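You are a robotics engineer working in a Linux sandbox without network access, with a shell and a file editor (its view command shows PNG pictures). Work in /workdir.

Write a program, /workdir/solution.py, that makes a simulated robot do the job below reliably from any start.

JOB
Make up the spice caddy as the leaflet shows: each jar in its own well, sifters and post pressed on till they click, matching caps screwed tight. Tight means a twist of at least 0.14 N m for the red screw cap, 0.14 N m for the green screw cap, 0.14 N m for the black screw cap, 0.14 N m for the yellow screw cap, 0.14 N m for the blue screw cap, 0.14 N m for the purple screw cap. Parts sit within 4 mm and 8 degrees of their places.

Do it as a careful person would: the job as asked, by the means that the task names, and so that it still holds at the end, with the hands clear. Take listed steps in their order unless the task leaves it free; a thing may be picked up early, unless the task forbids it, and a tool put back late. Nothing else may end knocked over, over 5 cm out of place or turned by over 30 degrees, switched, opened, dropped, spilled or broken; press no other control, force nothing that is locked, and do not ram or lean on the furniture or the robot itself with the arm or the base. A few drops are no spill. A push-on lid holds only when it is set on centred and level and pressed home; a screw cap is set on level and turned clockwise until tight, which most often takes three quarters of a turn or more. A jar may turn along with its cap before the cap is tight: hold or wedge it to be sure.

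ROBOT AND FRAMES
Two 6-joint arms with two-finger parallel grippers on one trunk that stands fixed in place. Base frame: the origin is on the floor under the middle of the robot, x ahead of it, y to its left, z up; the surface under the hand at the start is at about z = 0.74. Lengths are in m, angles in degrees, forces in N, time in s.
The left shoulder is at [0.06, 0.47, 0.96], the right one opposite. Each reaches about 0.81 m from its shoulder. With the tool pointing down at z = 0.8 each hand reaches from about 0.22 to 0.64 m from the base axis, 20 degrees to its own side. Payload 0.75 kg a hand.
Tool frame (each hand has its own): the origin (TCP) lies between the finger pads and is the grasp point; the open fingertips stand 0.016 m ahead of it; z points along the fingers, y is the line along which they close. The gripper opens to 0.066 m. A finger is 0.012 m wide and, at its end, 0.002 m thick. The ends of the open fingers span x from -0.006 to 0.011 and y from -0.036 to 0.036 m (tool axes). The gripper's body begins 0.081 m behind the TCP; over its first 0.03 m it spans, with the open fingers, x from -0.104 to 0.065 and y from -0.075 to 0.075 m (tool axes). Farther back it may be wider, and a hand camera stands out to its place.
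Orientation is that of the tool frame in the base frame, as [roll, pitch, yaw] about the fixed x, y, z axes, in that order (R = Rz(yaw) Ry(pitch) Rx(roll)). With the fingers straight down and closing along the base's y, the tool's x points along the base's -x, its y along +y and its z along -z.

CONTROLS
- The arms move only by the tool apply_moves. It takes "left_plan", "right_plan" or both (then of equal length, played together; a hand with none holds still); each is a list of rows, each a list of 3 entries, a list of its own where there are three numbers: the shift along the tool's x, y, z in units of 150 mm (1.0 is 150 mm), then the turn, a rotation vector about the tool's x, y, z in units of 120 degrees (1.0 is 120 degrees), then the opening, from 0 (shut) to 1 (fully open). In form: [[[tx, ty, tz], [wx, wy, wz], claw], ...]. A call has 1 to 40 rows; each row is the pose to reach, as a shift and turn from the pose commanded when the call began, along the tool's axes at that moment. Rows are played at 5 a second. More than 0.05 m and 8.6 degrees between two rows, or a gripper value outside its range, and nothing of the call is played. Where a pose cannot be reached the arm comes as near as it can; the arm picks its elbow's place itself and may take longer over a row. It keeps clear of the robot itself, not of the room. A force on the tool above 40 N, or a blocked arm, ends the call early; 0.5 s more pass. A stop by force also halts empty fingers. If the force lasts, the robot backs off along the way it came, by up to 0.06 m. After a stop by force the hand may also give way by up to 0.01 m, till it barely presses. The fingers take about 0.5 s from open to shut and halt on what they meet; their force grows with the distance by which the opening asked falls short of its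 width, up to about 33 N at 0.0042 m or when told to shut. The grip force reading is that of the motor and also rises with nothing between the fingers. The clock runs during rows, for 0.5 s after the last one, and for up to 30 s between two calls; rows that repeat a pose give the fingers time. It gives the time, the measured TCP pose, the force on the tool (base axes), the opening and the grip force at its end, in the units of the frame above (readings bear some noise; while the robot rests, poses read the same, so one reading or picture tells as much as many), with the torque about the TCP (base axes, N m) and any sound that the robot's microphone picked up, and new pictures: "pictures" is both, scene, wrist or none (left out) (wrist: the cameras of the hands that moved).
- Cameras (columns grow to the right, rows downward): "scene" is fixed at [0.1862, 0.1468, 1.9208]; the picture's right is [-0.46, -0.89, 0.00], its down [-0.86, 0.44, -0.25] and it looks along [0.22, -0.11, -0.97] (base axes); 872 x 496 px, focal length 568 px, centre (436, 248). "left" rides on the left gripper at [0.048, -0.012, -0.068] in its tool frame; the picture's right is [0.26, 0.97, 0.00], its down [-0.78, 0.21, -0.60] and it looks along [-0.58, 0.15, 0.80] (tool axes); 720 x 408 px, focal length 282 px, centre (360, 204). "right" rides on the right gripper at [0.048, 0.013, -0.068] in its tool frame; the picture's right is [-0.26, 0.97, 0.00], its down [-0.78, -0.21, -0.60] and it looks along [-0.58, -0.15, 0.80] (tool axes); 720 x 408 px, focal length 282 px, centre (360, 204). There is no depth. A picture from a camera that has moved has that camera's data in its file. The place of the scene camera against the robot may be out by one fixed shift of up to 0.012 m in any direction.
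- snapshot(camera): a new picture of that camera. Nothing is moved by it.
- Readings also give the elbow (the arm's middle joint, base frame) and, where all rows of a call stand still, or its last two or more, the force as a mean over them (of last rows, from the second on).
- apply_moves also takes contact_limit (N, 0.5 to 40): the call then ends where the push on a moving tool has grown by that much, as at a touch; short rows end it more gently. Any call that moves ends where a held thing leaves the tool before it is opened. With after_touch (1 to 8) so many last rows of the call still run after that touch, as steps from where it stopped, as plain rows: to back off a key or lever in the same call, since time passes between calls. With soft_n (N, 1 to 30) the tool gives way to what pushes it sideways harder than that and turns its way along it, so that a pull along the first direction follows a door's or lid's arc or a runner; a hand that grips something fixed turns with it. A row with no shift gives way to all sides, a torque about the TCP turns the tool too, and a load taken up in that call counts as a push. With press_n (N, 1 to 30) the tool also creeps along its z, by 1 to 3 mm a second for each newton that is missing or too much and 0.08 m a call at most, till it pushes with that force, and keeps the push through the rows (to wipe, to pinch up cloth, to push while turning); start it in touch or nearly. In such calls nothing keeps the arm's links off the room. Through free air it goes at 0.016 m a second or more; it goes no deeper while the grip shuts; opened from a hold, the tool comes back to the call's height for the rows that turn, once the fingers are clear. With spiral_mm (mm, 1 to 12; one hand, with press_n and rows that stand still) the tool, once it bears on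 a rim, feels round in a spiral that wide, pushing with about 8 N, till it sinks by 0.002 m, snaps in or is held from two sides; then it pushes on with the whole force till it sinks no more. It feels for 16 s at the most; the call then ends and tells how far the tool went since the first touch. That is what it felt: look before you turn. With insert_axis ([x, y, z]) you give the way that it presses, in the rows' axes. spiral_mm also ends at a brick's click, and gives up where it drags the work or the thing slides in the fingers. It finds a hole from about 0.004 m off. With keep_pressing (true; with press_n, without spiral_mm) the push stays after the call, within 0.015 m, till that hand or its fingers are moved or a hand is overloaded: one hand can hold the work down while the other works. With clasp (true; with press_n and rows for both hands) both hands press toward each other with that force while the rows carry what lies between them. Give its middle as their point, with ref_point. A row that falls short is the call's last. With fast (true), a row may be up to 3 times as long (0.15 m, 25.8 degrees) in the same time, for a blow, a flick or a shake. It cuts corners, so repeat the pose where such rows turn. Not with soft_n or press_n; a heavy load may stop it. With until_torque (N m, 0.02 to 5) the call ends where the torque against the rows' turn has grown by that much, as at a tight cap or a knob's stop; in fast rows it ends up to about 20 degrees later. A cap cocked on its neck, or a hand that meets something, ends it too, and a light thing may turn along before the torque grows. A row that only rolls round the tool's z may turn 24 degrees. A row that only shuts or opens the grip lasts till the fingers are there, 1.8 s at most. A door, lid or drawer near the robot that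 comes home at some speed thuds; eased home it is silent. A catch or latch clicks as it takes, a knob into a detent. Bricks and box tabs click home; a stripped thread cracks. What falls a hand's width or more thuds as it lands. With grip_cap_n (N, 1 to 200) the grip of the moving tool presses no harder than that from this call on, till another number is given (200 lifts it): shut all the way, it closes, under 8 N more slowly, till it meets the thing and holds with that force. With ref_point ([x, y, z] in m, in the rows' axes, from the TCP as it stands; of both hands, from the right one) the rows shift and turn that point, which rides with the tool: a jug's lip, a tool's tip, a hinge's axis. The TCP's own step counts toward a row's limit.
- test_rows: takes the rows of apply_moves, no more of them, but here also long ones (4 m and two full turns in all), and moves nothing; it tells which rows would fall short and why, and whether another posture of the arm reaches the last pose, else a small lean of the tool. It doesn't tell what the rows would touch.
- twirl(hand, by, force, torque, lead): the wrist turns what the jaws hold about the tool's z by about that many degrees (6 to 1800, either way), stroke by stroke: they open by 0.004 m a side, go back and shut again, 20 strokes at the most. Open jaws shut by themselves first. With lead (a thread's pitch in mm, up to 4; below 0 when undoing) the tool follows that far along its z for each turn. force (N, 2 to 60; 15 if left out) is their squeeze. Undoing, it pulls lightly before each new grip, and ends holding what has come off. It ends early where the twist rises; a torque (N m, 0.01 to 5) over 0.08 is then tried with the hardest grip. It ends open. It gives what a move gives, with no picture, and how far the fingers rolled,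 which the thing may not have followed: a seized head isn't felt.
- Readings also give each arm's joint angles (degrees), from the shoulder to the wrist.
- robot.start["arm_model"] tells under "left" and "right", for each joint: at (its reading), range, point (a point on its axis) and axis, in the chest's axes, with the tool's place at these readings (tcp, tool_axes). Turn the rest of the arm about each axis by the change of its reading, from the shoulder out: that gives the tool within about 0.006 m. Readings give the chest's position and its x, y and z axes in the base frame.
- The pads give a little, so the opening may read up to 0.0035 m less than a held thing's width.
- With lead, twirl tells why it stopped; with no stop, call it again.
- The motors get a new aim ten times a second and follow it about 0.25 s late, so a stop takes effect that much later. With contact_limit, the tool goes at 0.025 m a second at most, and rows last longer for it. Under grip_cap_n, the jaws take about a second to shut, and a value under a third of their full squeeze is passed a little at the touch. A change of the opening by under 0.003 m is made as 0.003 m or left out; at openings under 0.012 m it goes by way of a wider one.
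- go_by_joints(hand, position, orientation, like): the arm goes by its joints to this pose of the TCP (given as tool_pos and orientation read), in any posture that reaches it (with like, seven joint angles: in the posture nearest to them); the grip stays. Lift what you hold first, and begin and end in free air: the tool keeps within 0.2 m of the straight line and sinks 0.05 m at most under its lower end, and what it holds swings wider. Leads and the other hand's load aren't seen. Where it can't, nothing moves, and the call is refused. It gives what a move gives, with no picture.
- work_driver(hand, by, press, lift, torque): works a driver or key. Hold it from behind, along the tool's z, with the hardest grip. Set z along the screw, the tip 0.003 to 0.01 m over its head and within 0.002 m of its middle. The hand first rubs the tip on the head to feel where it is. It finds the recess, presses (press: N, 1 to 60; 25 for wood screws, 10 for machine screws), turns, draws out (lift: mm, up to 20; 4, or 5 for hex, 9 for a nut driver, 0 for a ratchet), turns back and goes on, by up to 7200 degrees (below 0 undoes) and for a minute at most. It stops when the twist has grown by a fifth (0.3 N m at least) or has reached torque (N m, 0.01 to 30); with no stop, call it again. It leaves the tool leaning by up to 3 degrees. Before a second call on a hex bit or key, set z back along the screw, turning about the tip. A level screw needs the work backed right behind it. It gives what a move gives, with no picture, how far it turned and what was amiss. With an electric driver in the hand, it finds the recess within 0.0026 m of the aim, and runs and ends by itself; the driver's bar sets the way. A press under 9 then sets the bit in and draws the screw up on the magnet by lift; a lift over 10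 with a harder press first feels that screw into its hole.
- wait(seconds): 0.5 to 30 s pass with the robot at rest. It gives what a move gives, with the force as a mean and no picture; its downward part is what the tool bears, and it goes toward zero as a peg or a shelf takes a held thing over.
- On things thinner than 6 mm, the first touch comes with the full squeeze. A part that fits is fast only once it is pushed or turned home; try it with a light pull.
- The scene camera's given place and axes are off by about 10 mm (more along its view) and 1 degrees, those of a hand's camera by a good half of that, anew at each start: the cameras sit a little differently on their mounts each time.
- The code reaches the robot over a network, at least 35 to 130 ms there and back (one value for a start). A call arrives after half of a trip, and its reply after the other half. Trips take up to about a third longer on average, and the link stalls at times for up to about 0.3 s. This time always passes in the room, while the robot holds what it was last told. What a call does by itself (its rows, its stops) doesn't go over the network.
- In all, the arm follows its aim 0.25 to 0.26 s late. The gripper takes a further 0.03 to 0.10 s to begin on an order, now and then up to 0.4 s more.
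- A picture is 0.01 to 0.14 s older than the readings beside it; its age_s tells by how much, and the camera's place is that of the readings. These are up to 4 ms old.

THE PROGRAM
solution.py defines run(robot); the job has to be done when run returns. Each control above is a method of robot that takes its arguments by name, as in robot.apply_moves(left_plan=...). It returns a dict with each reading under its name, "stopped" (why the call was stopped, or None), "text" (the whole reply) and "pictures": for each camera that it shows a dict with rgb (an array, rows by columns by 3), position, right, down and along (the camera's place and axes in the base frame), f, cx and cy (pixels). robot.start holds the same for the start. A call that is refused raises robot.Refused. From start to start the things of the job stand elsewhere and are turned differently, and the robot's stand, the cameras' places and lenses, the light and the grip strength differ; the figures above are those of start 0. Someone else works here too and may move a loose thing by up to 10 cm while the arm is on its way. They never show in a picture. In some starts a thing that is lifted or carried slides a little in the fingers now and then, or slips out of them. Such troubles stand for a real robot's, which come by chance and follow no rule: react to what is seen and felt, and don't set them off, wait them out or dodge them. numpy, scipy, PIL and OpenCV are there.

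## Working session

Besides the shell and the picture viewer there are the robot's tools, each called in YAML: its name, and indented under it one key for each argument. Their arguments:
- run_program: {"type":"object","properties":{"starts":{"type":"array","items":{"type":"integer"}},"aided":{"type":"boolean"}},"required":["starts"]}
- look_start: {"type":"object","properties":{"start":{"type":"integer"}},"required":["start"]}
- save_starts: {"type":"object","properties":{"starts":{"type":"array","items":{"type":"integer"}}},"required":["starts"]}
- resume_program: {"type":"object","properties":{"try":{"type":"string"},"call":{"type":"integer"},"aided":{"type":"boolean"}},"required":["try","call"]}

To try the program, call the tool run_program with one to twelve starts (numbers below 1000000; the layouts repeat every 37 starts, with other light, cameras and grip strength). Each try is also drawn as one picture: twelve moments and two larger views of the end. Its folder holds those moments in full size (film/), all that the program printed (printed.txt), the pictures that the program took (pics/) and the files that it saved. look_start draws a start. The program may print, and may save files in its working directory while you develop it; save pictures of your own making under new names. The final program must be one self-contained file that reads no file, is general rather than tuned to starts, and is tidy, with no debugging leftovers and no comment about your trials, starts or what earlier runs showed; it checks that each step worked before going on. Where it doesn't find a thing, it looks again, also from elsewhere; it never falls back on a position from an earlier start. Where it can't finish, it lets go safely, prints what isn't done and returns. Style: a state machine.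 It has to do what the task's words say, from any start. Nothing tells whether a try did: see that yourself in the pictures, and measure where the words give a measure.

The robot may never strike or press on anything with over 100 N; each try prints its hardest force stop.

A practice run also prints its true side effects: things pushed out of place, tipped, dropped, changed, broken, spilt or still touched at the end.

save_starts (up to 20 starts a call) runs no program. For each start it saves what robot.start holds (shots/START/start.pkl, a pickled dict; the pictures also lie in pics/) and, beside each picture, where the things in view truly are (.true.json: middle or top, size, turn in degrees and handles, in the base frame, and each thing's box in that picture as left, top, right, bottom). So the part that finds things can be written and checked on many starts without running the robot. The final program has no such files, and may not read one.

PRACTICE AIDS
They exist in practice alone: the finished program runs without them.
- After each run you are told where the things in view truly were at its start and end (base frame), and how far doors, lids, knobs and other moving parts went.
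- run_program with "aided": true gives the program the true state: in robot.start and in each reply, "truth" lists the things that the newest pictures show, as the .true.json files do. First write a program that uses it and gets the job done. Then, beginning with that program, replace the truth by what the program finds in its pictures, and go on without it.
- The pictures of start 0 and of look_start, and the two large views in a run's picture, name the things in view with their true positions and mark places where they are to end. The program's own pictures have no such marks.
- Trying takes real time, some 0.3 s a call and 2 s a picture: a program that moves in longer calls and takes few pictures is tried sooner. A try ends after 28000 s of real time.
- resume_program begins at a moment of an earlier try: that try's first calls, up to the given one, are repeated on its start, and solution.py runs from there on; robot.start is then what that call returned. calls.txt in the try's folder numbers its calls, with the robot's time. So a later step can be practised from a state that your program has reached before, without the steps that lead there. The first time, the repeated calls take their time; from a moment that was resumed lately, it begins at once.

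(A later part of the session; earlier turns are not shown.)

run_program:
  starts: [412,413,414,415,416,417,418,419,420,421,422,423]

```text
start 412: the program ran to its end; ended at 1928 s after 1452 calls; force stops 0; side effects: none; picture: runs/036_start412/film.png
truly, at the start (base frame, m): spice caddy middle [0.542, 0.045, 0.769], turned -90.0 degrees; square paprika jar middle [0.438, 0.291, 0.802], turned -22.0 degrees; square thyme jar middle [0.713, 0.392, 0.792], turned 101.0 degrees; square pepper jar middle [0.399, 0.49, 0.802], turned -176.0 degrees; square mustard jar middle [0.54, 0.432, 0.802], turned -86.0 degrees; square salt jar middle [0.397, 0.368, 0.802], turned 71.0 degrees; square onion jar middle [0.556, 0.573, 0.762], turned 179.0 degrees; sifter middle [0.398, -0.073, 0.746], turned 172.0 degrees; red screw cap middle [0.717, -0.374, 0.753], turned 43.0 degrees; sifter middle [0.345, -0.411, 0.752], turned -82.0 degrees; green screw cap middle [0.625, -0.26, 0.763], turned -78.0 degrees; sifter middle [0.405, -0.145, 0.746], turned 83.0 degrees; black screw cap middle [0.628, -0.369, 0.763], turned -90.0 degrees; sifter middle [0.413, -0.369, 0.756], turned -166.0 degrees; yellow screw cap middle [0.546, -0.369, 0.763], turned -90.0 degrees; sifter middle [0.571, -0.476, 0.746], turned -77.0 degrees
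truly, at the end (base frame, m): spice caddy middle [0.405, 0.127, 0.769], turned -91.0 degrees; square paprika jar middle [0.36, 0.207, 0.802], turned 177.0 degrees; square thyme jar middle [0.359, 0.127, 0.802], turned 87.0 degrees; square pepper jar middle [0.358, 0.047, 0.802], turned 87.0 degrees; square mustard jar middle [0.452, 0.207, 0.802], turned 177.0 degrees; square salt jar middle [0.451, 0.127, 0.802], turned 177.0 degrees; square onion jar middle [0.45, 0.047, 0.802], turned 87.0 degrees; red screw cap middle [0.36, 0.207, 0.847], turned 11.0 degrees; green screw cap middle [0.359, 0.127, 0.847], turned 146.0 degrees; black screw cap middle [0.358, 0.047, 0.847], turned 129.0 degrees; yellow screw cap middle [0.452, 0.207, 0.847], turned 176.0 degrees; blue screw cap middle [0.451, 0.127, 0.847], turned -93.0 degrees; purple screw cap middle [0.45, 0.047, 0.847], turned -90.0 degrees; carrying post middle [0.405, 0.127, 0.847], turned -110.0 degrees; slate board middle [0.483, 0.386, 0.745], turned -93.0 degrees; tea light middle [0.45, -0.617, 0.748], turned -90.0 degrees
The spice caddy is made up.

start 413: the program ran to its end; ended at 1971 s after 1482 calls; force stops 0; side effects: none; picture: runs/036_start413/film.png
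truly, at the start (base frame, m): spice caddy middle [0.519, 0.075, 0.769], turned -85.0 degrees; square paprika jar middle [0.489, 0.394, 0.802], turned -40.0 degrees; square thyme jar middle [0.351, 0.225, 0.792], turned -147.0 degrees; square pepper jar middle [0.483, 0.27, 0.792], turned -156.0 degrees; square mustard jar middle [0.52, 0.499, 0.802], turned -95.0 degrees; square salt jar middle [0.433, 0.618, 0.792], turned -156.0 degrees; square onion jar middle [0.612, 0.508, 0.802], turned 107.0 degrees; sifter middle [0.542, -0.1, 0.746], turned -48.0 degrees; red screw cap middle [0.663, -0.268, 0.753], turned 30.0 degrees; sifter middle [0.369, -0.085, 0.746], turned 116.0 degrees; green screw cap middle [0.416, -0.213, 0.763], turned -27.0 degrees; sifter middle [0.316, -0.245, 0.756], turned -122.0 degrees; black screw cap middle [0.551, -0.401, 0.753], turned -17.0 degrees; sifter middle [0.559, -0.187, 0.756], turned -179.0 degrees; yellow screw cap middle [0.496, -0.319, 0.763], turned -90.0 degrees; sifter middle [0.315, -0.003, 0.746], turned -1.0 degrees
truly, at the end (base frame, m): spice caddy middle [0.428, 0.159, 0.769], turned -87.0 degrees; square paprika jar middle [0.377, 0.236, 0.802], turned -89.0 degrees; square thyme jar middle [0.382, 0.156, 0.802], turned -179.0 degrees; square pepper jar middle [0.387, 0.076, 0.802], turned -179.0 degrees; square mustard jar middle [0.469, 0.241, 0.802], turned -179.0 degrees; square salt jar middle [0.474, 0.161, 0.802], turned 91.0 degrees; square onion jar middle [0.478, 0.081, 0.802], turned 1.0 degrees; red screw cap middle [0.377, 0.236, 0.847], turned -45.0 degrees; green screw cap middle [0.382, 0.156, 0.847], turned -152.0 degrees; black screw cap middle [0.387, 0.076, 0.847], turned -134.0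 degrees; yellow screw cap middle [0.469, 0.241, 0.847], turned -179.0 degrees; blue screw cap middle [0.474, 0.161, 0.847], turned -60.0 degrees; purple screw cap middle [0.478, 0.081, 0.847], turned -151.0 degrees; carrying post middle [0.428, 0.159, 0.847], turned -111.0 degrees; tea light middle [0.4, -0.567, 0.748], turned -90.0 degrees; slate board middle [0.456, 0.464, 0.745], turned -102.0 degrees
The spice caddy is made up.

start 414: the program ran to its end; ended at 2210 s after 1606 calls; force stops 0; side effects: none; picture: runs/036_start414/film.png
truly, at the start (base frame, m): spice caddy middle [0.555, 0.042, 0.769], turned -90.0 degrees; square paprika jar middle [0.53, 0.214, 0.792], turned 171.0 degrees; square thyme jar middle [0.519, 0.281, 0.802], turned -1.0 degrees; square pepper jar middle [0.708, 0.437, 0.792], turned -132.0 degrees; square mustard jar middle [0.554, 0.431, 0.802], turned -84.0 degrees; square salt jar middle [0.381, 0.409, 0.802], turned 24.0 degrees; square onion jar middle [0.427, 0.197, 0.762], turned -85.0 degrees; sifter middle [0.641, -0.353, 0.756], turned -67.0 degrees; red screw cap middle [0.634, -0.141, 0.753], turned 132.0 degrees; sifter middle [0.592, -0.489, 0.746], turned -85.0 degrees; green screw cap middle [0.498, -0.442, 0.753], turned 80.0 degrees; sifter middle [0.446, -0.207, 0.756], turned 0.0 degrees; black screw cap middle [0.716, -0.314, 0.753], turned -143.0 degrees; sifter middle [0.346, -0.124, 0.746], turned 127.0 degrees; yellow screw cap middle [0.546, -0.369, 0.763], turned -90.0 degrees; sifter middle [0.357, -0.009, 0.746], turned -65.0 degrees
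truly, at the end (base frame, m): spice caddy middle [0.399, 0.13, 0.769], turned -90.0 degrees; square paprika jar middle [0.352, 0.21, 0.802], turned 88.0 degrees; square thyme jar middle [0.353, 0.13, 0.802], turned 88.0 degrees; square pepper jar middle [0.353, 0.05, 0.802], turned -92.0 degrees; square mustard jar middle [0.444, 0.21, 0.802], turned 178.0 degrees; square salt jar middle [0.445, 0.13, 0.802], turned -92.0 degrees; square onion jar middle [0.445, 0.05, 0.802], turned 178.0 degrees; red screw cap middle [0.352, 0.21, 0.847], turned 69.0 degrees; green screw cap middle [0.353, 0.13, 0.847], turned -95.0 degrees; black screw cap middle [0.353, 0.05, 0.847], turned -153.0 degrees; yellow screw cap middle [0.444, 0.21, 0.847], turned 147.0 degrees; blue screw cap middle [0.445, 0.13, 0.847], turned -5.0 degrees; purple screw cap middle [0.445, 0.05, 0.847], turned -60.0 degrees; carrying post middle [0.399, 0.13, 0.847], turned -60.0 degrees; slate board middle [0.499, 0.384, 0.745], turned -91.0 degrees; tea light middle [0.45, -0.617, 0.748], turned -90.0 degrees
The spice caddy is made up.

start 415: the program ran to its end; ended at 2111 s after 1540 calls; force stops 0; side effects: none; picture: runs/036_start415/film.png
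truly, at the start (base frame, m): spice caddy middle [0.505, 0.092, 0.769], turned -90.0 degrees; square paprika jar middle [0.484, 0.625, 0.762], turned -108.0 degrees; square thyme jar middle [0.556, 0.274, 0.792], turned -22.0 degrees; square pepper jar middle [0.482, 0.264, 0.792], turned -176.0 degrees; square mustard jar middle [0.491, 0.483, 0.802], turned -84.0 degrees; square salt jar middle [0.395, 0.263, 0.792], turned -146.0 degrees; square onion jar middle [0.494, 0.379, 0.802], turned 152.0 degrees; sifter middle [0.464, -0.318, 0.756], turned 82.0 degrees; red screw cap middle [0.584, -0.191, 0.763], turned -28.0 degrees; sifter middle [0.363, -0.148, 0.756], turned 122.0 degrees; green screw cap middle [0.461, -0.133, 0.763], turned 109.0 degrees; sifter middle [0.319, -0.031, 0.746], turned -103.0 degrees; black screw cap middle [0.373, -0.355, 0.763], turned 0.0 degrees; sifter middle [0.549, -0.076, 0.746], turned -7.0 degrees; yellow screw cap middle [0.525, -0.316, 0.763], turned -86.0 degrees; sifter middle [0.35, -0.269, 0.756], turned -136.0 degrees
truly, at the end (base frame, m): spice caddy middle [0.438, 0.174, 0.769], turned -92.0 degrees; square paprika jar middle [0.395, 0.256, 0.802], turned -95.0 degrees; square thyme jar middle [0.392, 0.176, 0.802], turned -95.0 degrees; square pepper jar middle [0.39, 0.096, 0.802], turned -5.0 degrees; square mustard jar middle [0.487, 0.253, 0.802], turned 175.0 degrees; square salt jar middle [0.484, 0.173, 0.802], turned -4.0 degrees; square onion jar middle [0.482, 0.093, 0.802], turned 85.0 degrees; red screw cap middle [0.395, 0.256, 0.847], turned -155.0 degrees; green screw cap middle [0.392, 0.176, 0.847], turned -35.0 degrees; black screw cap middle [0.39, 0.096, 0.847], turned 55.0 degrees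; yellow screw cap middle [0.487, 0.253, 0.847], turned 176.0 degrees; blue screw cap middle [0.484, 0.173, 0.847], turned 40.0 degrees; purple screw cap middle [0.482, 0.093, 0.847], turned -79.0 degrees; carrying post middle [0.438, 0.174, 0.847], turned -23.0 degrees; slate board middle [0.435, 0.436, 0.745], turned -91.0 degrees; tea light middle [0.4, -0.567, 0.748], turned -90.0 degrees
The spice caddy is made up.

start 416: the program ran to its end; ended at 2137 s after 1539 calls; force stops 0; side effects: none; picture: runs/036_start416/film.png
truly, at the start (base frame, m): spice caddy middle [0.505, 0.092, 0.769], turned -90.0 degrees; square paprika jar middle [0.483, 0.364, 0.802], turned -166.0 degrees; square thyme jar middle [0.645, 0.24, 0.762], turned 15.0 degrees; square pepper jar middle [0.422, 0.49, 0.802], turned 176.0 degrees; square mustard jar middle [0.516, 0.488, 0.802], turned -86.0 degrees; square salt jar middle [0.41, 0.267, 0.792], turned 112.0 degrees; square onion jar middle [0.551, 0.64, 0.762], turned 145.0 degrees; sifter middle [0.364, -0.174, 0.756], turned 59.0 degrees; red screw cap middle [0.568, -0.284, 0.763], turned 25.0 degrees; sifter middle [0.303, 0.098, 0.746], turned -88.0 degrees; green screw cap middle [0.507, -0.082, 0.753], turned 126.0 degrees; sifter middle [0.548, -0.445, 0.746], turned 162.0 degrees; black screw cap middle [0.658, -0.248, 0.753], turned -55.0 degrees; sifter middle [0.306, -0.016, 0.746], turned -44.0 degrees; yellow screw cap middle [0.496, -0.319, 0.763], turned -90.0 degrees; sifter middle [0.627, -0.164, 0.753], turned -135.0 degrees
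truly, at the end (base frame, m): spice caddy middle [0.429, 0.166, 0.769], turned -92.0 degrees; square paprika jar middle [0.385, 0.247, 0.802], turned 176.0 degrees; square thyme jar middle [0.383, 0.167, 0.802], turned 86.0 degrees; square pepper jar middle [0.381, 0.087, 0.802], turned 86.0 degrees; square mustard jar middle [0.477, 0.245, 0.802], turned 176.0 degrees; square salt jar middle [0.475, 0.165, 0.802], turned 176.0 degrees; square onion jar middle [0.473, 0.085, 0.802], turned 87.0 degrees; red screw cap middle [0.385, 0.247, 0.847], turned -86.0 degrees; green screw cap middle [0.383, 0.167, 0.847], turned -5.0 degrees; black screw cap middle [0.381, 0.087, 0.847], turned 160.0 degrees; yellow screw cap middle [0.477, 0.245, 0.847], turned 161.0 degrees; blue screw cap middle [0.475, 0.165, 0.847], turned 145.0 degrees; purple screw cap middle [0.473, 0.085, 0.847], turned 133.0 degrees; carrying post middle [0.429, 0.166, 0.847], turned -83.0 degrees; tea light middle [0.4, -0.567, 0.748], turned -90.0 degrees; slate board middle [0.458, 0.443, 0.745], turned -93.0 degrees
The spice caddy is made up.

start 417: the program ran to its end; ended at 2069 s after 1525 calls; force stops 0; side effects: none; picture: runs/036_start417/film.png
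truly, at the start (base frame, m): spice caddy middle [0.493, 0.135, 0.769], turned -90.0 degrees; square paprika jar middle [0.476, 0.694, 0.762], turned 56.0 degrees; square thyme jar middle [0.552, 0.467, 0.802], turned 157.0 degrees; square pepper jar middle [0.606, 0.318, 0.762], turned -84.0 degrees; square mustard jar middle [0.514, 0.545, 0.802], turned -77.0 degrees; square salt jar middle [0.336, 0.306, 0.792], turned -73.0 degrees; square onion jar middle [0.384, 0.462, 0.802], turned 62.0 degrees; sifter middle [0.309, 0.205, 0.746], turned 140.0 degrees; red screw cap middle [0.508, -0.149, 0.763], turned 116.0 degrees; sifter middle [0.573, -0.259, 0.756], turned -101.0 degrees; green screw cap middle [0.46, -0.052, 0.753], turned 12.0 degrees; sifter middle [0.296, 0.074, 0.746], turned -93.0 degrees; black screw cap middle [0.575, -0.353, 0.753], turned 147.0 degrees; sifter middle [0.365, -0.392, 0.746], turned 112.0 degrees; yellow screw cap middle [0.496, -0.269, 0.763], turned -90.0 degrees; sifter middle [0.464, -0.347, 0.746], turned -76.0 degrees
truly, at the end (base frame, m): spice caddy middle [0.443, 0.177, 0.769], turned -90.0 degrees; square paprika jar middle [0.397, 0.257, 0.802], turned 87.0 degrees; square thyme jar middle [0.397, 0.177, 0.802], turned 177.0 degrees; square pepper jar middle [0.396, 0.097, 0.802], turned 177.0 degrees; square mustard jar middle [0.489, 0.257, 0.802], turned -92.0 degrees; square salt jar middle [0.489, 0.177, 0.802], turned -3.0 degrees; square onion jar middle [0.488, 0.097, 0.802], turned -3.0 degrees; red screw cap middle [0.397, 0.257, 0.847], turned -2.0 degrees; green screw cap middle [0.397, 0.177, 0.847], turned 177.0 degrees; black screw cap middle [0.396, 0.097, 0.847], turned 12.0 degrees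; yellow screw cap middle [0.489, 0.257, 0.847], turned 46.0 degrees; blue screw cap middle [0.489, 0.177, 0.847], turned -14.0 degrees; purple screw cap middle [0.488, 0.097, 0.847], turned 103.0 degrees; carrying post middle [0.443, 0.177, 0.847], turned 37.0 degrees; tea light middle [0.4, -0.517, 0.748], turned -90.0 degrees; gravy crock middle [0.335, -0.612, 0.768], turned -90.0 degrees
The spice caddy is made up.

start 418: the program ran to its end; ended at 2021 s after 1468 calls; force stops 0; side effects: none; picture: runs/036_start418/film.png
truly, at the start (base frame, m): spice caddy middle [0.501, 0.099, 0.769], turned -86.0 degrees; square paprika jar middle [0.413, 0.525, 0.802], turned -131.0 degrees; square thyme jar middle [0.522, 0.419, 0.802], turned -107.0 degrees; square pepper jar middle [0.323, 0.147, 0.792], turned 126.0 degrees; square mustard jar middle [0.502, 0.484, 0.802], turned -80.0 degrees; square salt jar middle [0.464, 0.269, 0.792], turned 88.0 degrees; square onion jar middle [0.343, 0.276, 0.796], turned -34.0 degrees; sifter middle [0.304, -0.215, 0.756], turned -83.0 degrees; red screw cap middle [0.619, -0.216, 0.763], turned -70.0 degrees; sifter middle [0.403, -0.171, 0.756], turned -31.0 degrees; green screw cap middle [0.614, -0.092, 0.753], turned 122.0 degrees; sifter middle [0.307, -0.281, 0.756], turned -64.0 degrees; black screw cap middle [0.572, -0.351, 0.763], turned 2.0 degrees; sifter middle [0.323, -0.091, 0.746], turned -42.0 degrees; yellow screw cap middle [0.496, -0.319, 0.763], turned -90.0 degrees; sifter middle [0.398, -0.45, 0.746], turned -85.0 degrees
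truly, at the end (base frame, m): spice caddy middle [0.401, 0.126, 0.769], turned -85.0 degrees; square paprika jar middle [0.349, 0.202, 0.802], turned 92.0 degrees; square thyme jar middle [0.356, 0.122, 0.802], turned -178.0 degrees; square pepper jar middle [0.362, 0.043, 0.802], turned 92.0 degrees; square mustard jar middle [0.441, 0.209, 0.802], turned -88.0 degrees; square salt jar middle [0.447, 0.13, 0.802], turned 2.0 degrees; square onion jar middle [0.454, 0.05, 0.802], turned -177.0 degrees; red screw cap middle [0.349, 0.202, 0.847], turned -134.0 degrees; green screw cap middle [0.356, 0.122, 0.847], turned 92.0 degrees; black screw cap middle [0.362, 0.043, 0.847], turned -133.0 degrees; yellow screw cap middle [0.441, 0.209, 0.847], turned 166.0 degrees; blue screw cap middle [0.447, 0.13, 0.847], turned 92.0 degrees; purple screw cap middle [0.454, 0.05, 0.847], turned 168.0 degrees; carrying post middle [0.401, 0.126, 0.847], turned -5.0 degrees; slate board middle [0.449, 0.433, 0.745], turned -87.0 degrees; tea light middle [0.4, -0.567, 0.748], turned -90.0 degrees
The spice caddy is made up.

start 419: the program ran to its end; ended at 2144 s after 1575 calls; force stops 0; side effects: none; picture: runs/036_start419/film.png
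truly, at the start (base frame, m): spice caddy middle [0.535, 0.039, 0.769], turned -94.0 degrees; square paprika jar middle [0.42, 0.257, 0.792], turned 117.0 degrees; square thyme jar middle [0.353, 0.471, 0.802], turned 57.0 degrees; square pepper jar middle [0.328, 0.304, 0.802], turned -47.0 degrees; square mustard jar middle [0.533, 0.436, 0.802], turned -91.0 degrees; square salt jar middle [0.536, 0.209, 0.779], turned -100.0 degrees; square onion jar middle [0.305, 0.131, 0.792], turned -171.0 degrees; sifter middle [0.416, -0.213, 0.756], turned 60.0 degrees; red screw cap middle [0.393, -0.451, 0.753], turned -147.0 degrees; sifter middle [0.302, 0.042, 0.746], turned 154.0 degrees; green screw cap middle [0.367, -0.307, 0.763], turned -171.0 degrees; sifter middle [0.367, -0.026, 0.746], turned -88.0 degrees; black screw cap middle [0.614, -0.406, 0.76], turned -14.0 degrees; sifter middle [0.722, -0.267, 0.746], turned 147.0 degrees; yellow screw cap middle [0.496, -0.369, 0.763], turned -90.0 degrees; sifter middle [0.578, -0.297, 0.756], turned -62.0 degrees
truly, at the end (base frame, m): spice caddy middle [0.396, 0.13, 0.769], turned -94.0 degrees; square paprika jar middle [0.356, 0.213, 0.802], turned 173.0 degrees; square thyme jar middle [0.351, 0.134, 0.802], turned -7.0 degrees; square pepper jar middle [0.345, 0.054, 0.802], turned -96.0 degrees; square mustard jar middle [0.448, 0.207, 0.802], turned 173.0 degrees; square salt jar middle [0.442, 0.127, 0.802], turned -7.0 degrees; square onion jar middle [0.437, 0.047, 0.802], turned -97.0 degrees; red screw cap middle [0.356, 0.213, 0.847], turned 128.0 degrees; green screw cap middle [0.351, 0.134, 0.847], turned 49.0 degrees; black screw cap middle [0.345, 0.054, 0.847], turned -126.0 degrees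; yellow screw cap middle [0.448, 0.207, 0.847], turned 173.0 degrees; blue screw cap middle [0.442, 0.127, 0.847], turned 66.0 degrees; purple screw cap middle [0.437, 0.047, 0.847], turned -143.0 degrees; carrying post middle [0.396, 0.13, 0.847], turned -85.0 degrees; slate board middle [0.472, 0.397, 0.745], turned -98.0 degrees; tea light middle [0.4, -0.617, 0.748], turned -90.0 degrees
The spice caddy is made up.

start 420: the program ran to its end; ended at 2052 s after 1484 calls; force stops 0; side effects: none; picture: runs/036_start420/film.png
truly, at the start (base frame, m): spice caddy middle [0.544, 0.047, 0.769], turned -91.0 degrees; square paprika jar middle [0.387, 0.224, 0.792], turned -83.0 degrees; square thyme jar middle [0.389, 0.157, 0.792], turned 176.0 degrees; square pepper jar middle [0.354, 0.433, 0.802], turned 8.0 degrees; square mustard jar middle [0.552, 0.423, 0.802], turned -80.0 degrees; square salt jar middle [0.585, 0.275, 0.802], turned -17.0 degrees; square onion jar middle [0.762, 0.344, 0.769], turned -87.0 degrees; sifter middle [0.381, -0.047, 0.746], turned 92.0 degrees; red screw cap middle [0.677, -0.234, 0.761], turned 52.0 degrees; sifter middle [0.514, -0.187, 0.756], turned 103.0 degrees; green screw cap middle [0.366, -0.149, 0.753], turned 101.0 degrees; sifter middle [0.57, -0.5, 0.746], turned 92.0 degrees; black screw cap middle [0.648, -0.443, 0.753], turned 138.0 degrees; sifter middle [0.428, -0.169, 0.753], turned -89.0 degrees; yellow screw cap middle [0.546, -0.369, 0.763], turned -90.0 degrees; sifter middle [0.457, -0.493, 0.746], turned 174.0 degrees
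truly, at the end (base frame, m): spice caddy middle [0.397, 0.122, 0.769], turned -89.0 degrees; square paprika jar middle [0.349, 0.201, 0.802], turned 178.0 degrees; square thyme jar middle [0.351, 0.121, 0.802], turned -92.0 degrees; square pepper jar middle [0.352, 0.041, 0.802], turned -91.0 degrees; square mustard jar middle [0.441, 0.203, 0.802], turned 178.0 degrees; square salt jar middle [0.443, 0.123, 0.802], turned -2.0 degrees; square onion jar middle [0.444, 0.042, 0.802], turned -1.0 degrees; red screw cap middle [0.349, 0.201, 0.847], turned 13.0 degrees; green screw cap middle [0.351, 0.121, 0.847], turned -75.0 degrees; black screw cap middle [0.352, 0.041, 0.847], turned 58.0 degrees; yellow screw cap middle [0.441, 0.203, 0.847], turned 133.0 degrees; blue screw cap middle [0.443, 0.123, 0.847], turned 44.0 degrees; purple screw cap middle [0.444, 0.042, 0.847], turned 178.0 degrees; carrying post middle [0.397, 0.122, 0.847], turned -48.0 degrees; slate board middle [0.5, 0.372, 0.745], turned -87.0 degrees; tea light middle [0.45, -0.617, 0.748], turned -90.0 degrees
The spice caddy is made up.

start 421: the program ran to its end; ended at 2106 s after 1495 calls; force stops 0; side effects: none; picture: runs/036_start421/film.png
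truly, at the start (base frame, m): spice caddy middle [0.52, 0.098, 0.769], turned -93.0 degrees; square paprika jar middle [0.724, 0.316, 0.762], turned 162.0 degrees; square thyme jar middle [0.347, 0.357, 0.802], turned -11.0 degrees; square pepper jar middle [0.522, 0.383, 0.802], turned 125.0 degrees; square mustard jar middle [0.533, 0.479, 0.802], turned -84.0 degrees; square salt jar middle [0.535, 0.262, 0.78], turned 1.0 degrees; square onion jar middle [0.325, 0.231, 0.792], turned -23.0 degrees; sifter middle [0.488, -0.25, 0.756], turned 21.0 degrees; red screw cap middle [0.586, -0.289, 0.763], turned 164.0 degrees; sifter middle [0.569, -0.412, 0.746], turned -108.0 degrees; green screw cap middle [0.659, -0.35, 0.753], turned -131.0 degrees; sifter middle [0.315, -0.297, 0.756], turned -84.0 degrees; black screw cap middle [0.571, -0.088, 0.753], turned -19.0 degrees; sifter middle [0.301, -0.017, 0.746], turned -23.0 degrees; yellow screw cap middle [0.496, -0.319, 0.763], turned -90.0 degrees; sifter middle [0.423, -0.282, 0.756], turned 101.0 degrees
truly, at the end (base frame, m): spice caddy middle [0.446, 0.168, 0.769], turned -94.0 degrees; square paprika jar middle [0.406, 0.251, 0.802], turned -97.0 degrees; square thyme jar middle [0.4, 0.171, 0.802], turned -97.0 degrees; square pepper jar middle [0.394, 0.092, 0.802], turned 173.0 degrees; square mustard jar middle [0.498, 0.244, 0.802], turned 173.0 degrees; square salt jar middle [0.492, 0.164, 0.802], turned -97.0 degrees; square onion jar middle [0.486, 0.085, 0.802], turned -7.0 degrees; red screw cap middle [0.406, 0.251, 0.847], turned 45.0 degrees; green screw cap middle [0.4, 0.171, 0.847], turned 141.0 degrees; black screw cap middle [0.394, 0.092, 0.847], turned 172.0 degrees;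 yellow screw cap middle [0.498, 0.244, 0.847], turned 158.0 degrees; blue screw cap middle [0.492, 0.164, 0.847], turned 53.0 degrees; purple screw cap middle [0.486, 0.085, 0.847], turned 7.0 degrees; carrying post middle [0.446, 0.168, 0.847], turned 2.0 degrees; tea light middle [0.4, -0.567, 0.748], turned -90.0 degrees; slate board middle [0.477, 0.432, 0.745], turned -91.0 degrees
The spice caddy is made up.

start 422: the program ran to its end; ended at 2083 s after 1519 calls; force stops 1, the hardest at 44 N; side effects: none; picture: runs/036_start422/film.png
truly, at the start (base frame, m): spice caddy middle [0.556, 0.045, 0.769], turned -90.0 degrees; square paprika jar middle [0.659, 0.217, 0.792], turned -171.0 degrees; square thyme jar middle [0.586, 0.339, 0.802], turned -77.0 degrees; square pepper jar middle [0.356, 0.203, 0.792], turned 128.0 degrees; square mustard jar middle [0.553, 0.454, 0.802], turned -85.0 degrees; square salt jar middle [0.345, 0.356, 0.802], turned 53.0 degrees; square onion jar middle [0.456, 0.593, 0.762], turned 65.0 degrees; sifter middle [0.358, -0.288, 0.756], turned -12.0 degrees; red screw cap middle [0.665, -0.285, 0.763], turned -35.0 degrees; sifter middle [0.571, -0.169, 0.753], turned -178.0 degrees; green screw cap middle [0.455, -0.253, 0.763], turned 23.0 degrees; sifter middle [0.366, -0.074, 0.746], turned -135.0 degrees; black screw cap middle [0.412, -0.363, 0.763], turned 9.0 degrees; sifter middle [0.396, -0.145, 0.746], turned -122.0 degrees; yellow screw cap middle [0.546, -0.369, 0.763], turned -90.0 degrees; sifter middle [0.393, -0.456, 0.746], turned -161.0 degrees
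truly, at the end (base frame, m): spice caddy middle [0.405, 0.125, 0.769], turned -88.0 degrees; square paprika jar middle [0.357, 0.203, 0.802], turned 89.0 degrees; square thyme jar middle [0.359, 0.123, 0.802], turned 179.0 degrees; square pepper jar middle [0.361, 0.043, 0.802], turned 89.0 degrees; square mustard jar middle [0.449, 0.206, 0.802], turned 179.0 degrees; square salt jar middle [0.451, 0.126, 0.802], turned 89.0 degrees; square onion jar middle [0.453, 0.046, 0.802], turned 179.0 degrees; red screw cap middle [0.357, 0.203, 0.847], turned -166.0 degrees; green screw cap middle [0.359, 0.123, 0.847], turned -135.0 degrees; black screw cap middle [0.361, 0.043, 0.847], turned 178.0 degrees; yellow screw cap middle [0.449, 0.206, 0.847], turned 133.0 degrees; blue screw cap middle [0.451, 0.126, 0.847], turned -151.0 degrees; purple screw cap middle [0.453, 0.046, 0.847], turned -93.0 degrees; carrying post middle [0.405, 0.125, 0.847], turned 26.0 degrees; slate board middle [0.497, 0.408, 0.745], turned -92.0 degrees; tea light middle [0.45, -0.617, 0.748], turned -90.0 degrees
The spice caddy is made up.

start 423: the program ran to its end; ended at 1834 s after 1387 calls; force stops 0; side effects: none; picture: runs/036_start423/film.png
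truly, at the start (base frame, m): spice caddy middle [0.48, 0.007, 0.769], turned -104.0 degrees; square paprika jar middle [0.32, 0.213, 0.792], turned -48.0 degrees; square thyme jar middle [0.633, 0.381, 0.762], turned 112.0 degrees; square pepper jar middle [0.497, 0.301, 0.802], turned -81.0 degrees; square mustard jar middle [0.443, 0.448, 0.802], turned -78.0 degrees; square salt jar middle [0.337, 0.383, 0.802], turned -159.0 degrees; square onion jar middle [0.235, 0.486, 0.802], turned 154.0 degrees; sifter middle [0.669, -0.265, 0.746], turned 40.0 degrees; red screw cap middle [0.451, -0.201, 0.763], turned -8.0 degrees; sifter middle [0.281, -0.095, 0.746], turned 165.0 degrees; green screw cap middle [0.302, -0.229, 0.763], turned -175.0 degrees; sifter middle [0.367, -0.45, 0.746], turned -2.0 degrees; black screw cap middle [0.509, -0.396, 0.763], turned -4.0 degrees; sifter middle [0.324, 0.104, 0.746], turned -1.0 degrees; yellow screw cap middle [0.449, -0.365, 0.763], turned -90.0 degrees; sifter middle [0.296, -0.338, 0.756], turned 45.0 degrees
truly, at the end (base frame, m): spice caddy middle [0.381, 0.105, 0.769], turned -104.0 degrees; square paprika jar middle [0.357, 0.194, 0.802], turned -17.0 degrees; square thyme jar middle [0.337, 0.116, 0.802], turned 73.0 degrees; square pepper jar middle [0.317, 0.039, 0.802], turned -107.0 degrees; square mustard jar middle [0.446, 0.171, 0.802], turned 163.0 degrees; square salt jar middle [0.426, 0.093, 0.802], turned 73.0 degrees; square onion jar middle [0.406, 0.017, 0.802], turned 165.0 degrees; red screw cap middle [0.357, 0.194, 0.847], turned -168.0 degrees; green screw cap middle [0.337, 0.116, 0.847], turned 177.0 degrees; black screw cap middle [0.317, 0.039, 0.847], turned -136.0 degrees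; yellow screw cap middle [0.446, 0.171, 0.847], turned 163.0 degrees; blue screw cap middle [0.426, 0.093, 0.847], turned -93.0 degrees; purple screw cap middle [0.406, 0.017, 0.847], turned -107.0 degrees; carrying post middle [0.381, 0.105, 0.847], turned -66.0 degrees; slate board middle [0.393, 0.395, 0.745], turned -85.0 degrees; tea light middle [0.35, -0.617, 0.748], turned -90.0 degrees
The spice caddy is made up.
```

```bash
cd /workdir && cmp solution.py src_final_036.py && echo same; ls runs/036_start422; for d in runs/036_start*; do echo "== $d: $(cat $d/printed.txt | tr '\n' '|')"; done; head -5 runs/036_start422/calls.txt | cut -c1-400; grep -n -i -E "force|thud|left the|slip" runs/036_start422/calls.txt | cut -c1-250 | head -20
```

```text
same
calls.txt
film
film.png
pics
printed.txt
solution.py
== runs/036_start412: The spice caddy is made up.|
== runs/036_start413: The spice caddy is made up.|
== runs/036_start414: The spice caddy is made up.|
== runs/036_start415: The spice caddy is made up.|
== runs/036_start416: The spice caddy is made up.|
== runs/036_start417: The spice caddy is made up.|
== runs/036_start418: The spice caddy is made up.|
== runs/036_start419: The spice caddy is made up.|
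== runs/036_start420: The spice caddy is made up.|
== runs/036_start421: The spice caddy is made up.|
== runs/036_start422: The spice caddy is made up.|
== runs/036_start423: The spice caddy is made up.|
1 2.2 s apply_moves
2 4.2 s apply_moves
3 5.0 s apply_moves
4 9.5 s apply_moves
5 10.3 s apply_moves
```

View /workdir/runs/036_start422/film.png

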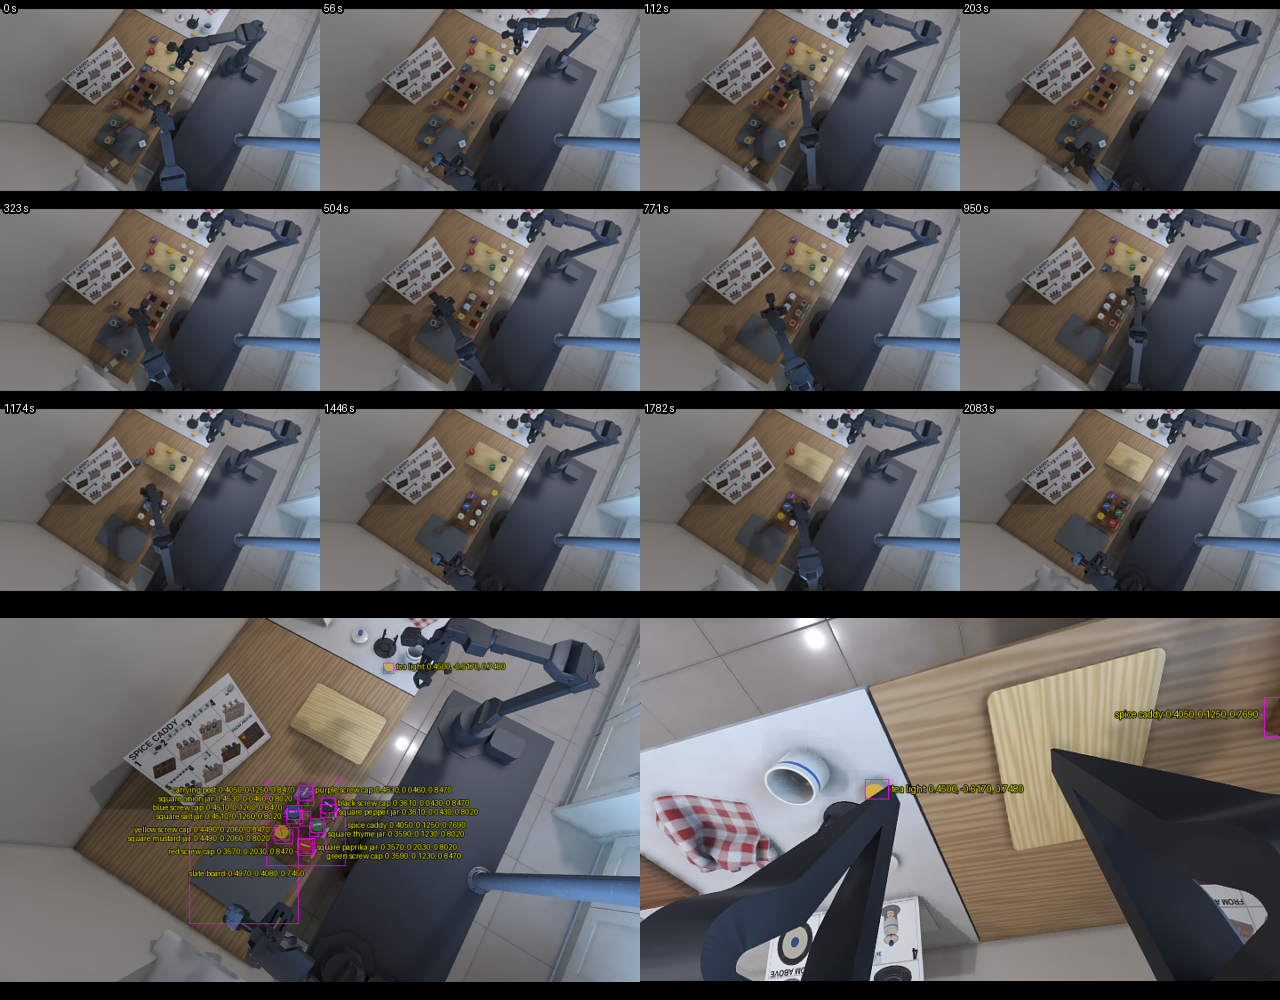

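```bash
cd /workdir && ls runs/036_start422/pics | wc -l; ls runs/036_start422/pics | head -8; ls runs/036_start422/pics | tail -4; awk '{$1="";$2="";$3="";print}' runs/036_start422/calls.txt | sort | uniq -c; cat runs/036_start422/pics/$(ls runs/036_start422/pics | grep json | head -1) | head -30; cat dev/tail.py; cat dev/sm.py
```

```text
612
000_left.json
000_left.png
000_right.json
000_right.png
000_scene.json
000_scene.png
003_right.json
003_right.png
995_left.json
995_left.png
997_left.json
997_left.png
   1519    apply_moves
{"position": [0.2743, 0.1382, 1.0807], "right": [-0.2555, 0.9666, 0.0191], "down": [0.7836, 0.1955, 0.5896], "along": [0.5662, 0.1656, -0.8074], "f": 281.9, "cx": 360.0, "cy": 204.0, "age_s": 0.13}

# ======== development harness (not part of the final program)
import pickle as _pk, time as _tm, traceback as _tb, resource as _rs
np.set_printoptions(suppress=True, linewidth=220)
_S = dict(n=0, t=0, truth={}, log=None, cases=[], replies=[], room=None)
_COL = dict(zip(SPICES, 'purple blue yellow black green red'.split()))


def _true(kind, name, pose):
    key = {'caddy': 'spice caddy', 'jar': f'square {name.lower()} jar', 'sifter': 'sifter', 'post': 'post'}.get(kind) or _COL.get(name, '') + ' screw cap'
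    c = carry(pose, UP * .029) if kind == 'caddy' else centre_of(kind, pose)
    ts = [t for t in _S['truth'] if key in t['name']]
    if not ts: return ''
    t = min(ts, key=lambda t: norm(t['centre'] - c))
    return ' err%s tt%d' % (((c - t['centre']) * 1e3).round().astype(int), t['tilt'])


def _fmt(a):
    if isinstance(a, Fit):
        return 'p%.1f/%.1f o%.2f/%d w%d %s t%.1f' % (a.prints, a.prints_due, a.outline, a.edges_due, a.witnesses, centre_of(a.kind, a.pose).round(4), tilt_of(a.pose)) + _true(a.kind, a.name, a.pose) + ' #%d' % getattr(a, 'case', -1)
    if isinstance(a, Room):
        return '\n' + '\n'.join(f'      {p} {p.centre.round(3)} t{tilt_of(p.pose):.0f}' + _true(p.kind, p.name, p.pose) for p in a.things() if p.kind != 'leaflet')
    return str(a)


def D(*a):
    if a[0] == 'TROUBLE': _S['tr'] = _S.get('tr', 0) + 1
    print(_S['n'], '%.0f' % _S['t'], *map(_fmt, a), file=_S['log'], flush=True)


_vinit = View.__init__
def _vi(s, arm, picture):
    _vinit(s, arm, picture); s.n = _S['n']
View.__init__ = _vi
_bf = best_fit
def best_fit(views, part, priors, reach, spread, axes=None):
    f = _bf(views, part, priors, reach, spread, axes); f.case = len(_S['cases'])
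    _S['cases'].append(dict(kind=part.kind, name=part.name, priors=np.array(priors), reach=reach, spread=spread, axes=axes, pose=f.pose,
                            views=[(v.n, v.arm.side, v.read, v.width, v.arm.errors, v.arm.given_mount, v.lens, cv2.imencode('.png', v.free)[1]) for v in views]))
    return f
_jinit = Job.__init__
def _ji(s, robot):
    _jinit(s, robot); _S['job'] = s
Job.__init__ = _ji


class _Rb:
    def __init__(s, r): s.r, s.start, s.Refused = r, r.start, r.Refused
    def apply_moves(s, **k):
        if _tm.time() - _T0 > LIMIT or _S['n'] > STOP or _S.get('tr', 0) > 20: raise TimeoutError('dev limit')
        r = s.r.apply_moves(**k); _S['n'] += 1; _S['t'] = r['time']
        if r.get('truth'): _S['truth'] = r['truth']
        _S['replies'].append({a: b for a, b in r.items() if a not in ('pictures', 'text')})
        if r.get('heard') or r['stopped']: D('   !!', r.get('heard'), r['stopped'])
        return r


def _dump():
    j = _S['job']; r = j.room
    _pk.dump(dict(cases=_S['cases'], replies=_S['replies'], rooms=_S.setdefault('rooms', [])), open('dump.pkl', 'wb'))


_choose = Job.choose
def choose(s):
    r = s.room
    _S.setdefault('rooms', []).append(dict(n=_S['n'], mapped=s.mapped, parts=[dict(vars(p)) for p in (r.caddy, r.leaflet, *r.loose)], edges=(r.front, r.wall), pads=[p.pose for p in r.pads], at_work=[a.side for a in s.scout.at_work],
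                                           arms=[{k: v for k, v in vars(a).items() if k in ('errors', 'given_mount', 'aim', 'bias', 'read', 'claw')} for a in s.arms]))
    _dump()
    return _choose(s)
Job.choose = choose
_run = run
RESUME = None
_T0, LIMIT, STOP = _tm.time(), 5400, 3000


def _restore(s):
    d = [x for x in _pk.load(open(f'/workdir/runs/{RESUME[0]}/dump.pkl', 'rb'))['rooms'] if x['n'] == RESUME[1]][0]; r = s.room
    for p, v in zip((r.caddy, r.leaflet, *r.loose), d['parts']): vars(p).update(v)
    for a, v in zip(s.arms, d['arms']): vars(a).update(v)
    (r.front, r.wall), r.pads, s.mapped = d['edges'], [Part('pad', pose=p) for p in d['pads']], d['mapped']
    s.scout.at_work = {a for a in s.arms if a.side in d['at_work']}; _S['n'] = RESUME[1]


def run(robot):
    _S['log'] = open('log.txt', 'w'); t0 = _tm.time(); rb = _Rb(robot)
    if RESUME:
        rb.start = dict(rb.start, pictures=_pk.load(open('/workdir/shots/0/start.pkl', 'rb'))['pictures'])
        def _jr(s, robot): _ji(s, robot); _restore(s)
        Job.__init__ = _jr
    try: _run(rb)
    except Exception:
        D(_tb.format_exc()); print(_tb.format_exc()[-100:])
    finally:
        D('END real %.0f cpu %.0f rss %.0f' % (_tm.time() - t0, _tm.process_time(), _rs.getrusage(0).ru_maxrss / 1e3)); _dump()
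"""python3 dev/sm.py RUNPREFIX : troubles of a batch"""
import glob,sys,re
for d in sorted(glob.glob(f'/workdir/runs/{sys.argv[1]}*')):
    print('==',d.split('/')[-1]);last=None
    for l in open(d+'/log.txt'):
        if re.search('TROUBLE|END|Error',l) or ('!!' in l and not re.search('torque grew|snap|stopped in',l)):
            n,_,t=l.rstrip().split(' ',2) if l[0].isdigit() else ('','',l.rstrip())
            t=t.replace('TROUBLE ','').split('; the comm')[0][:130]
            if t!=last: print(' ',n,t)
            else: print('   ',n,'"')
            last=t
```

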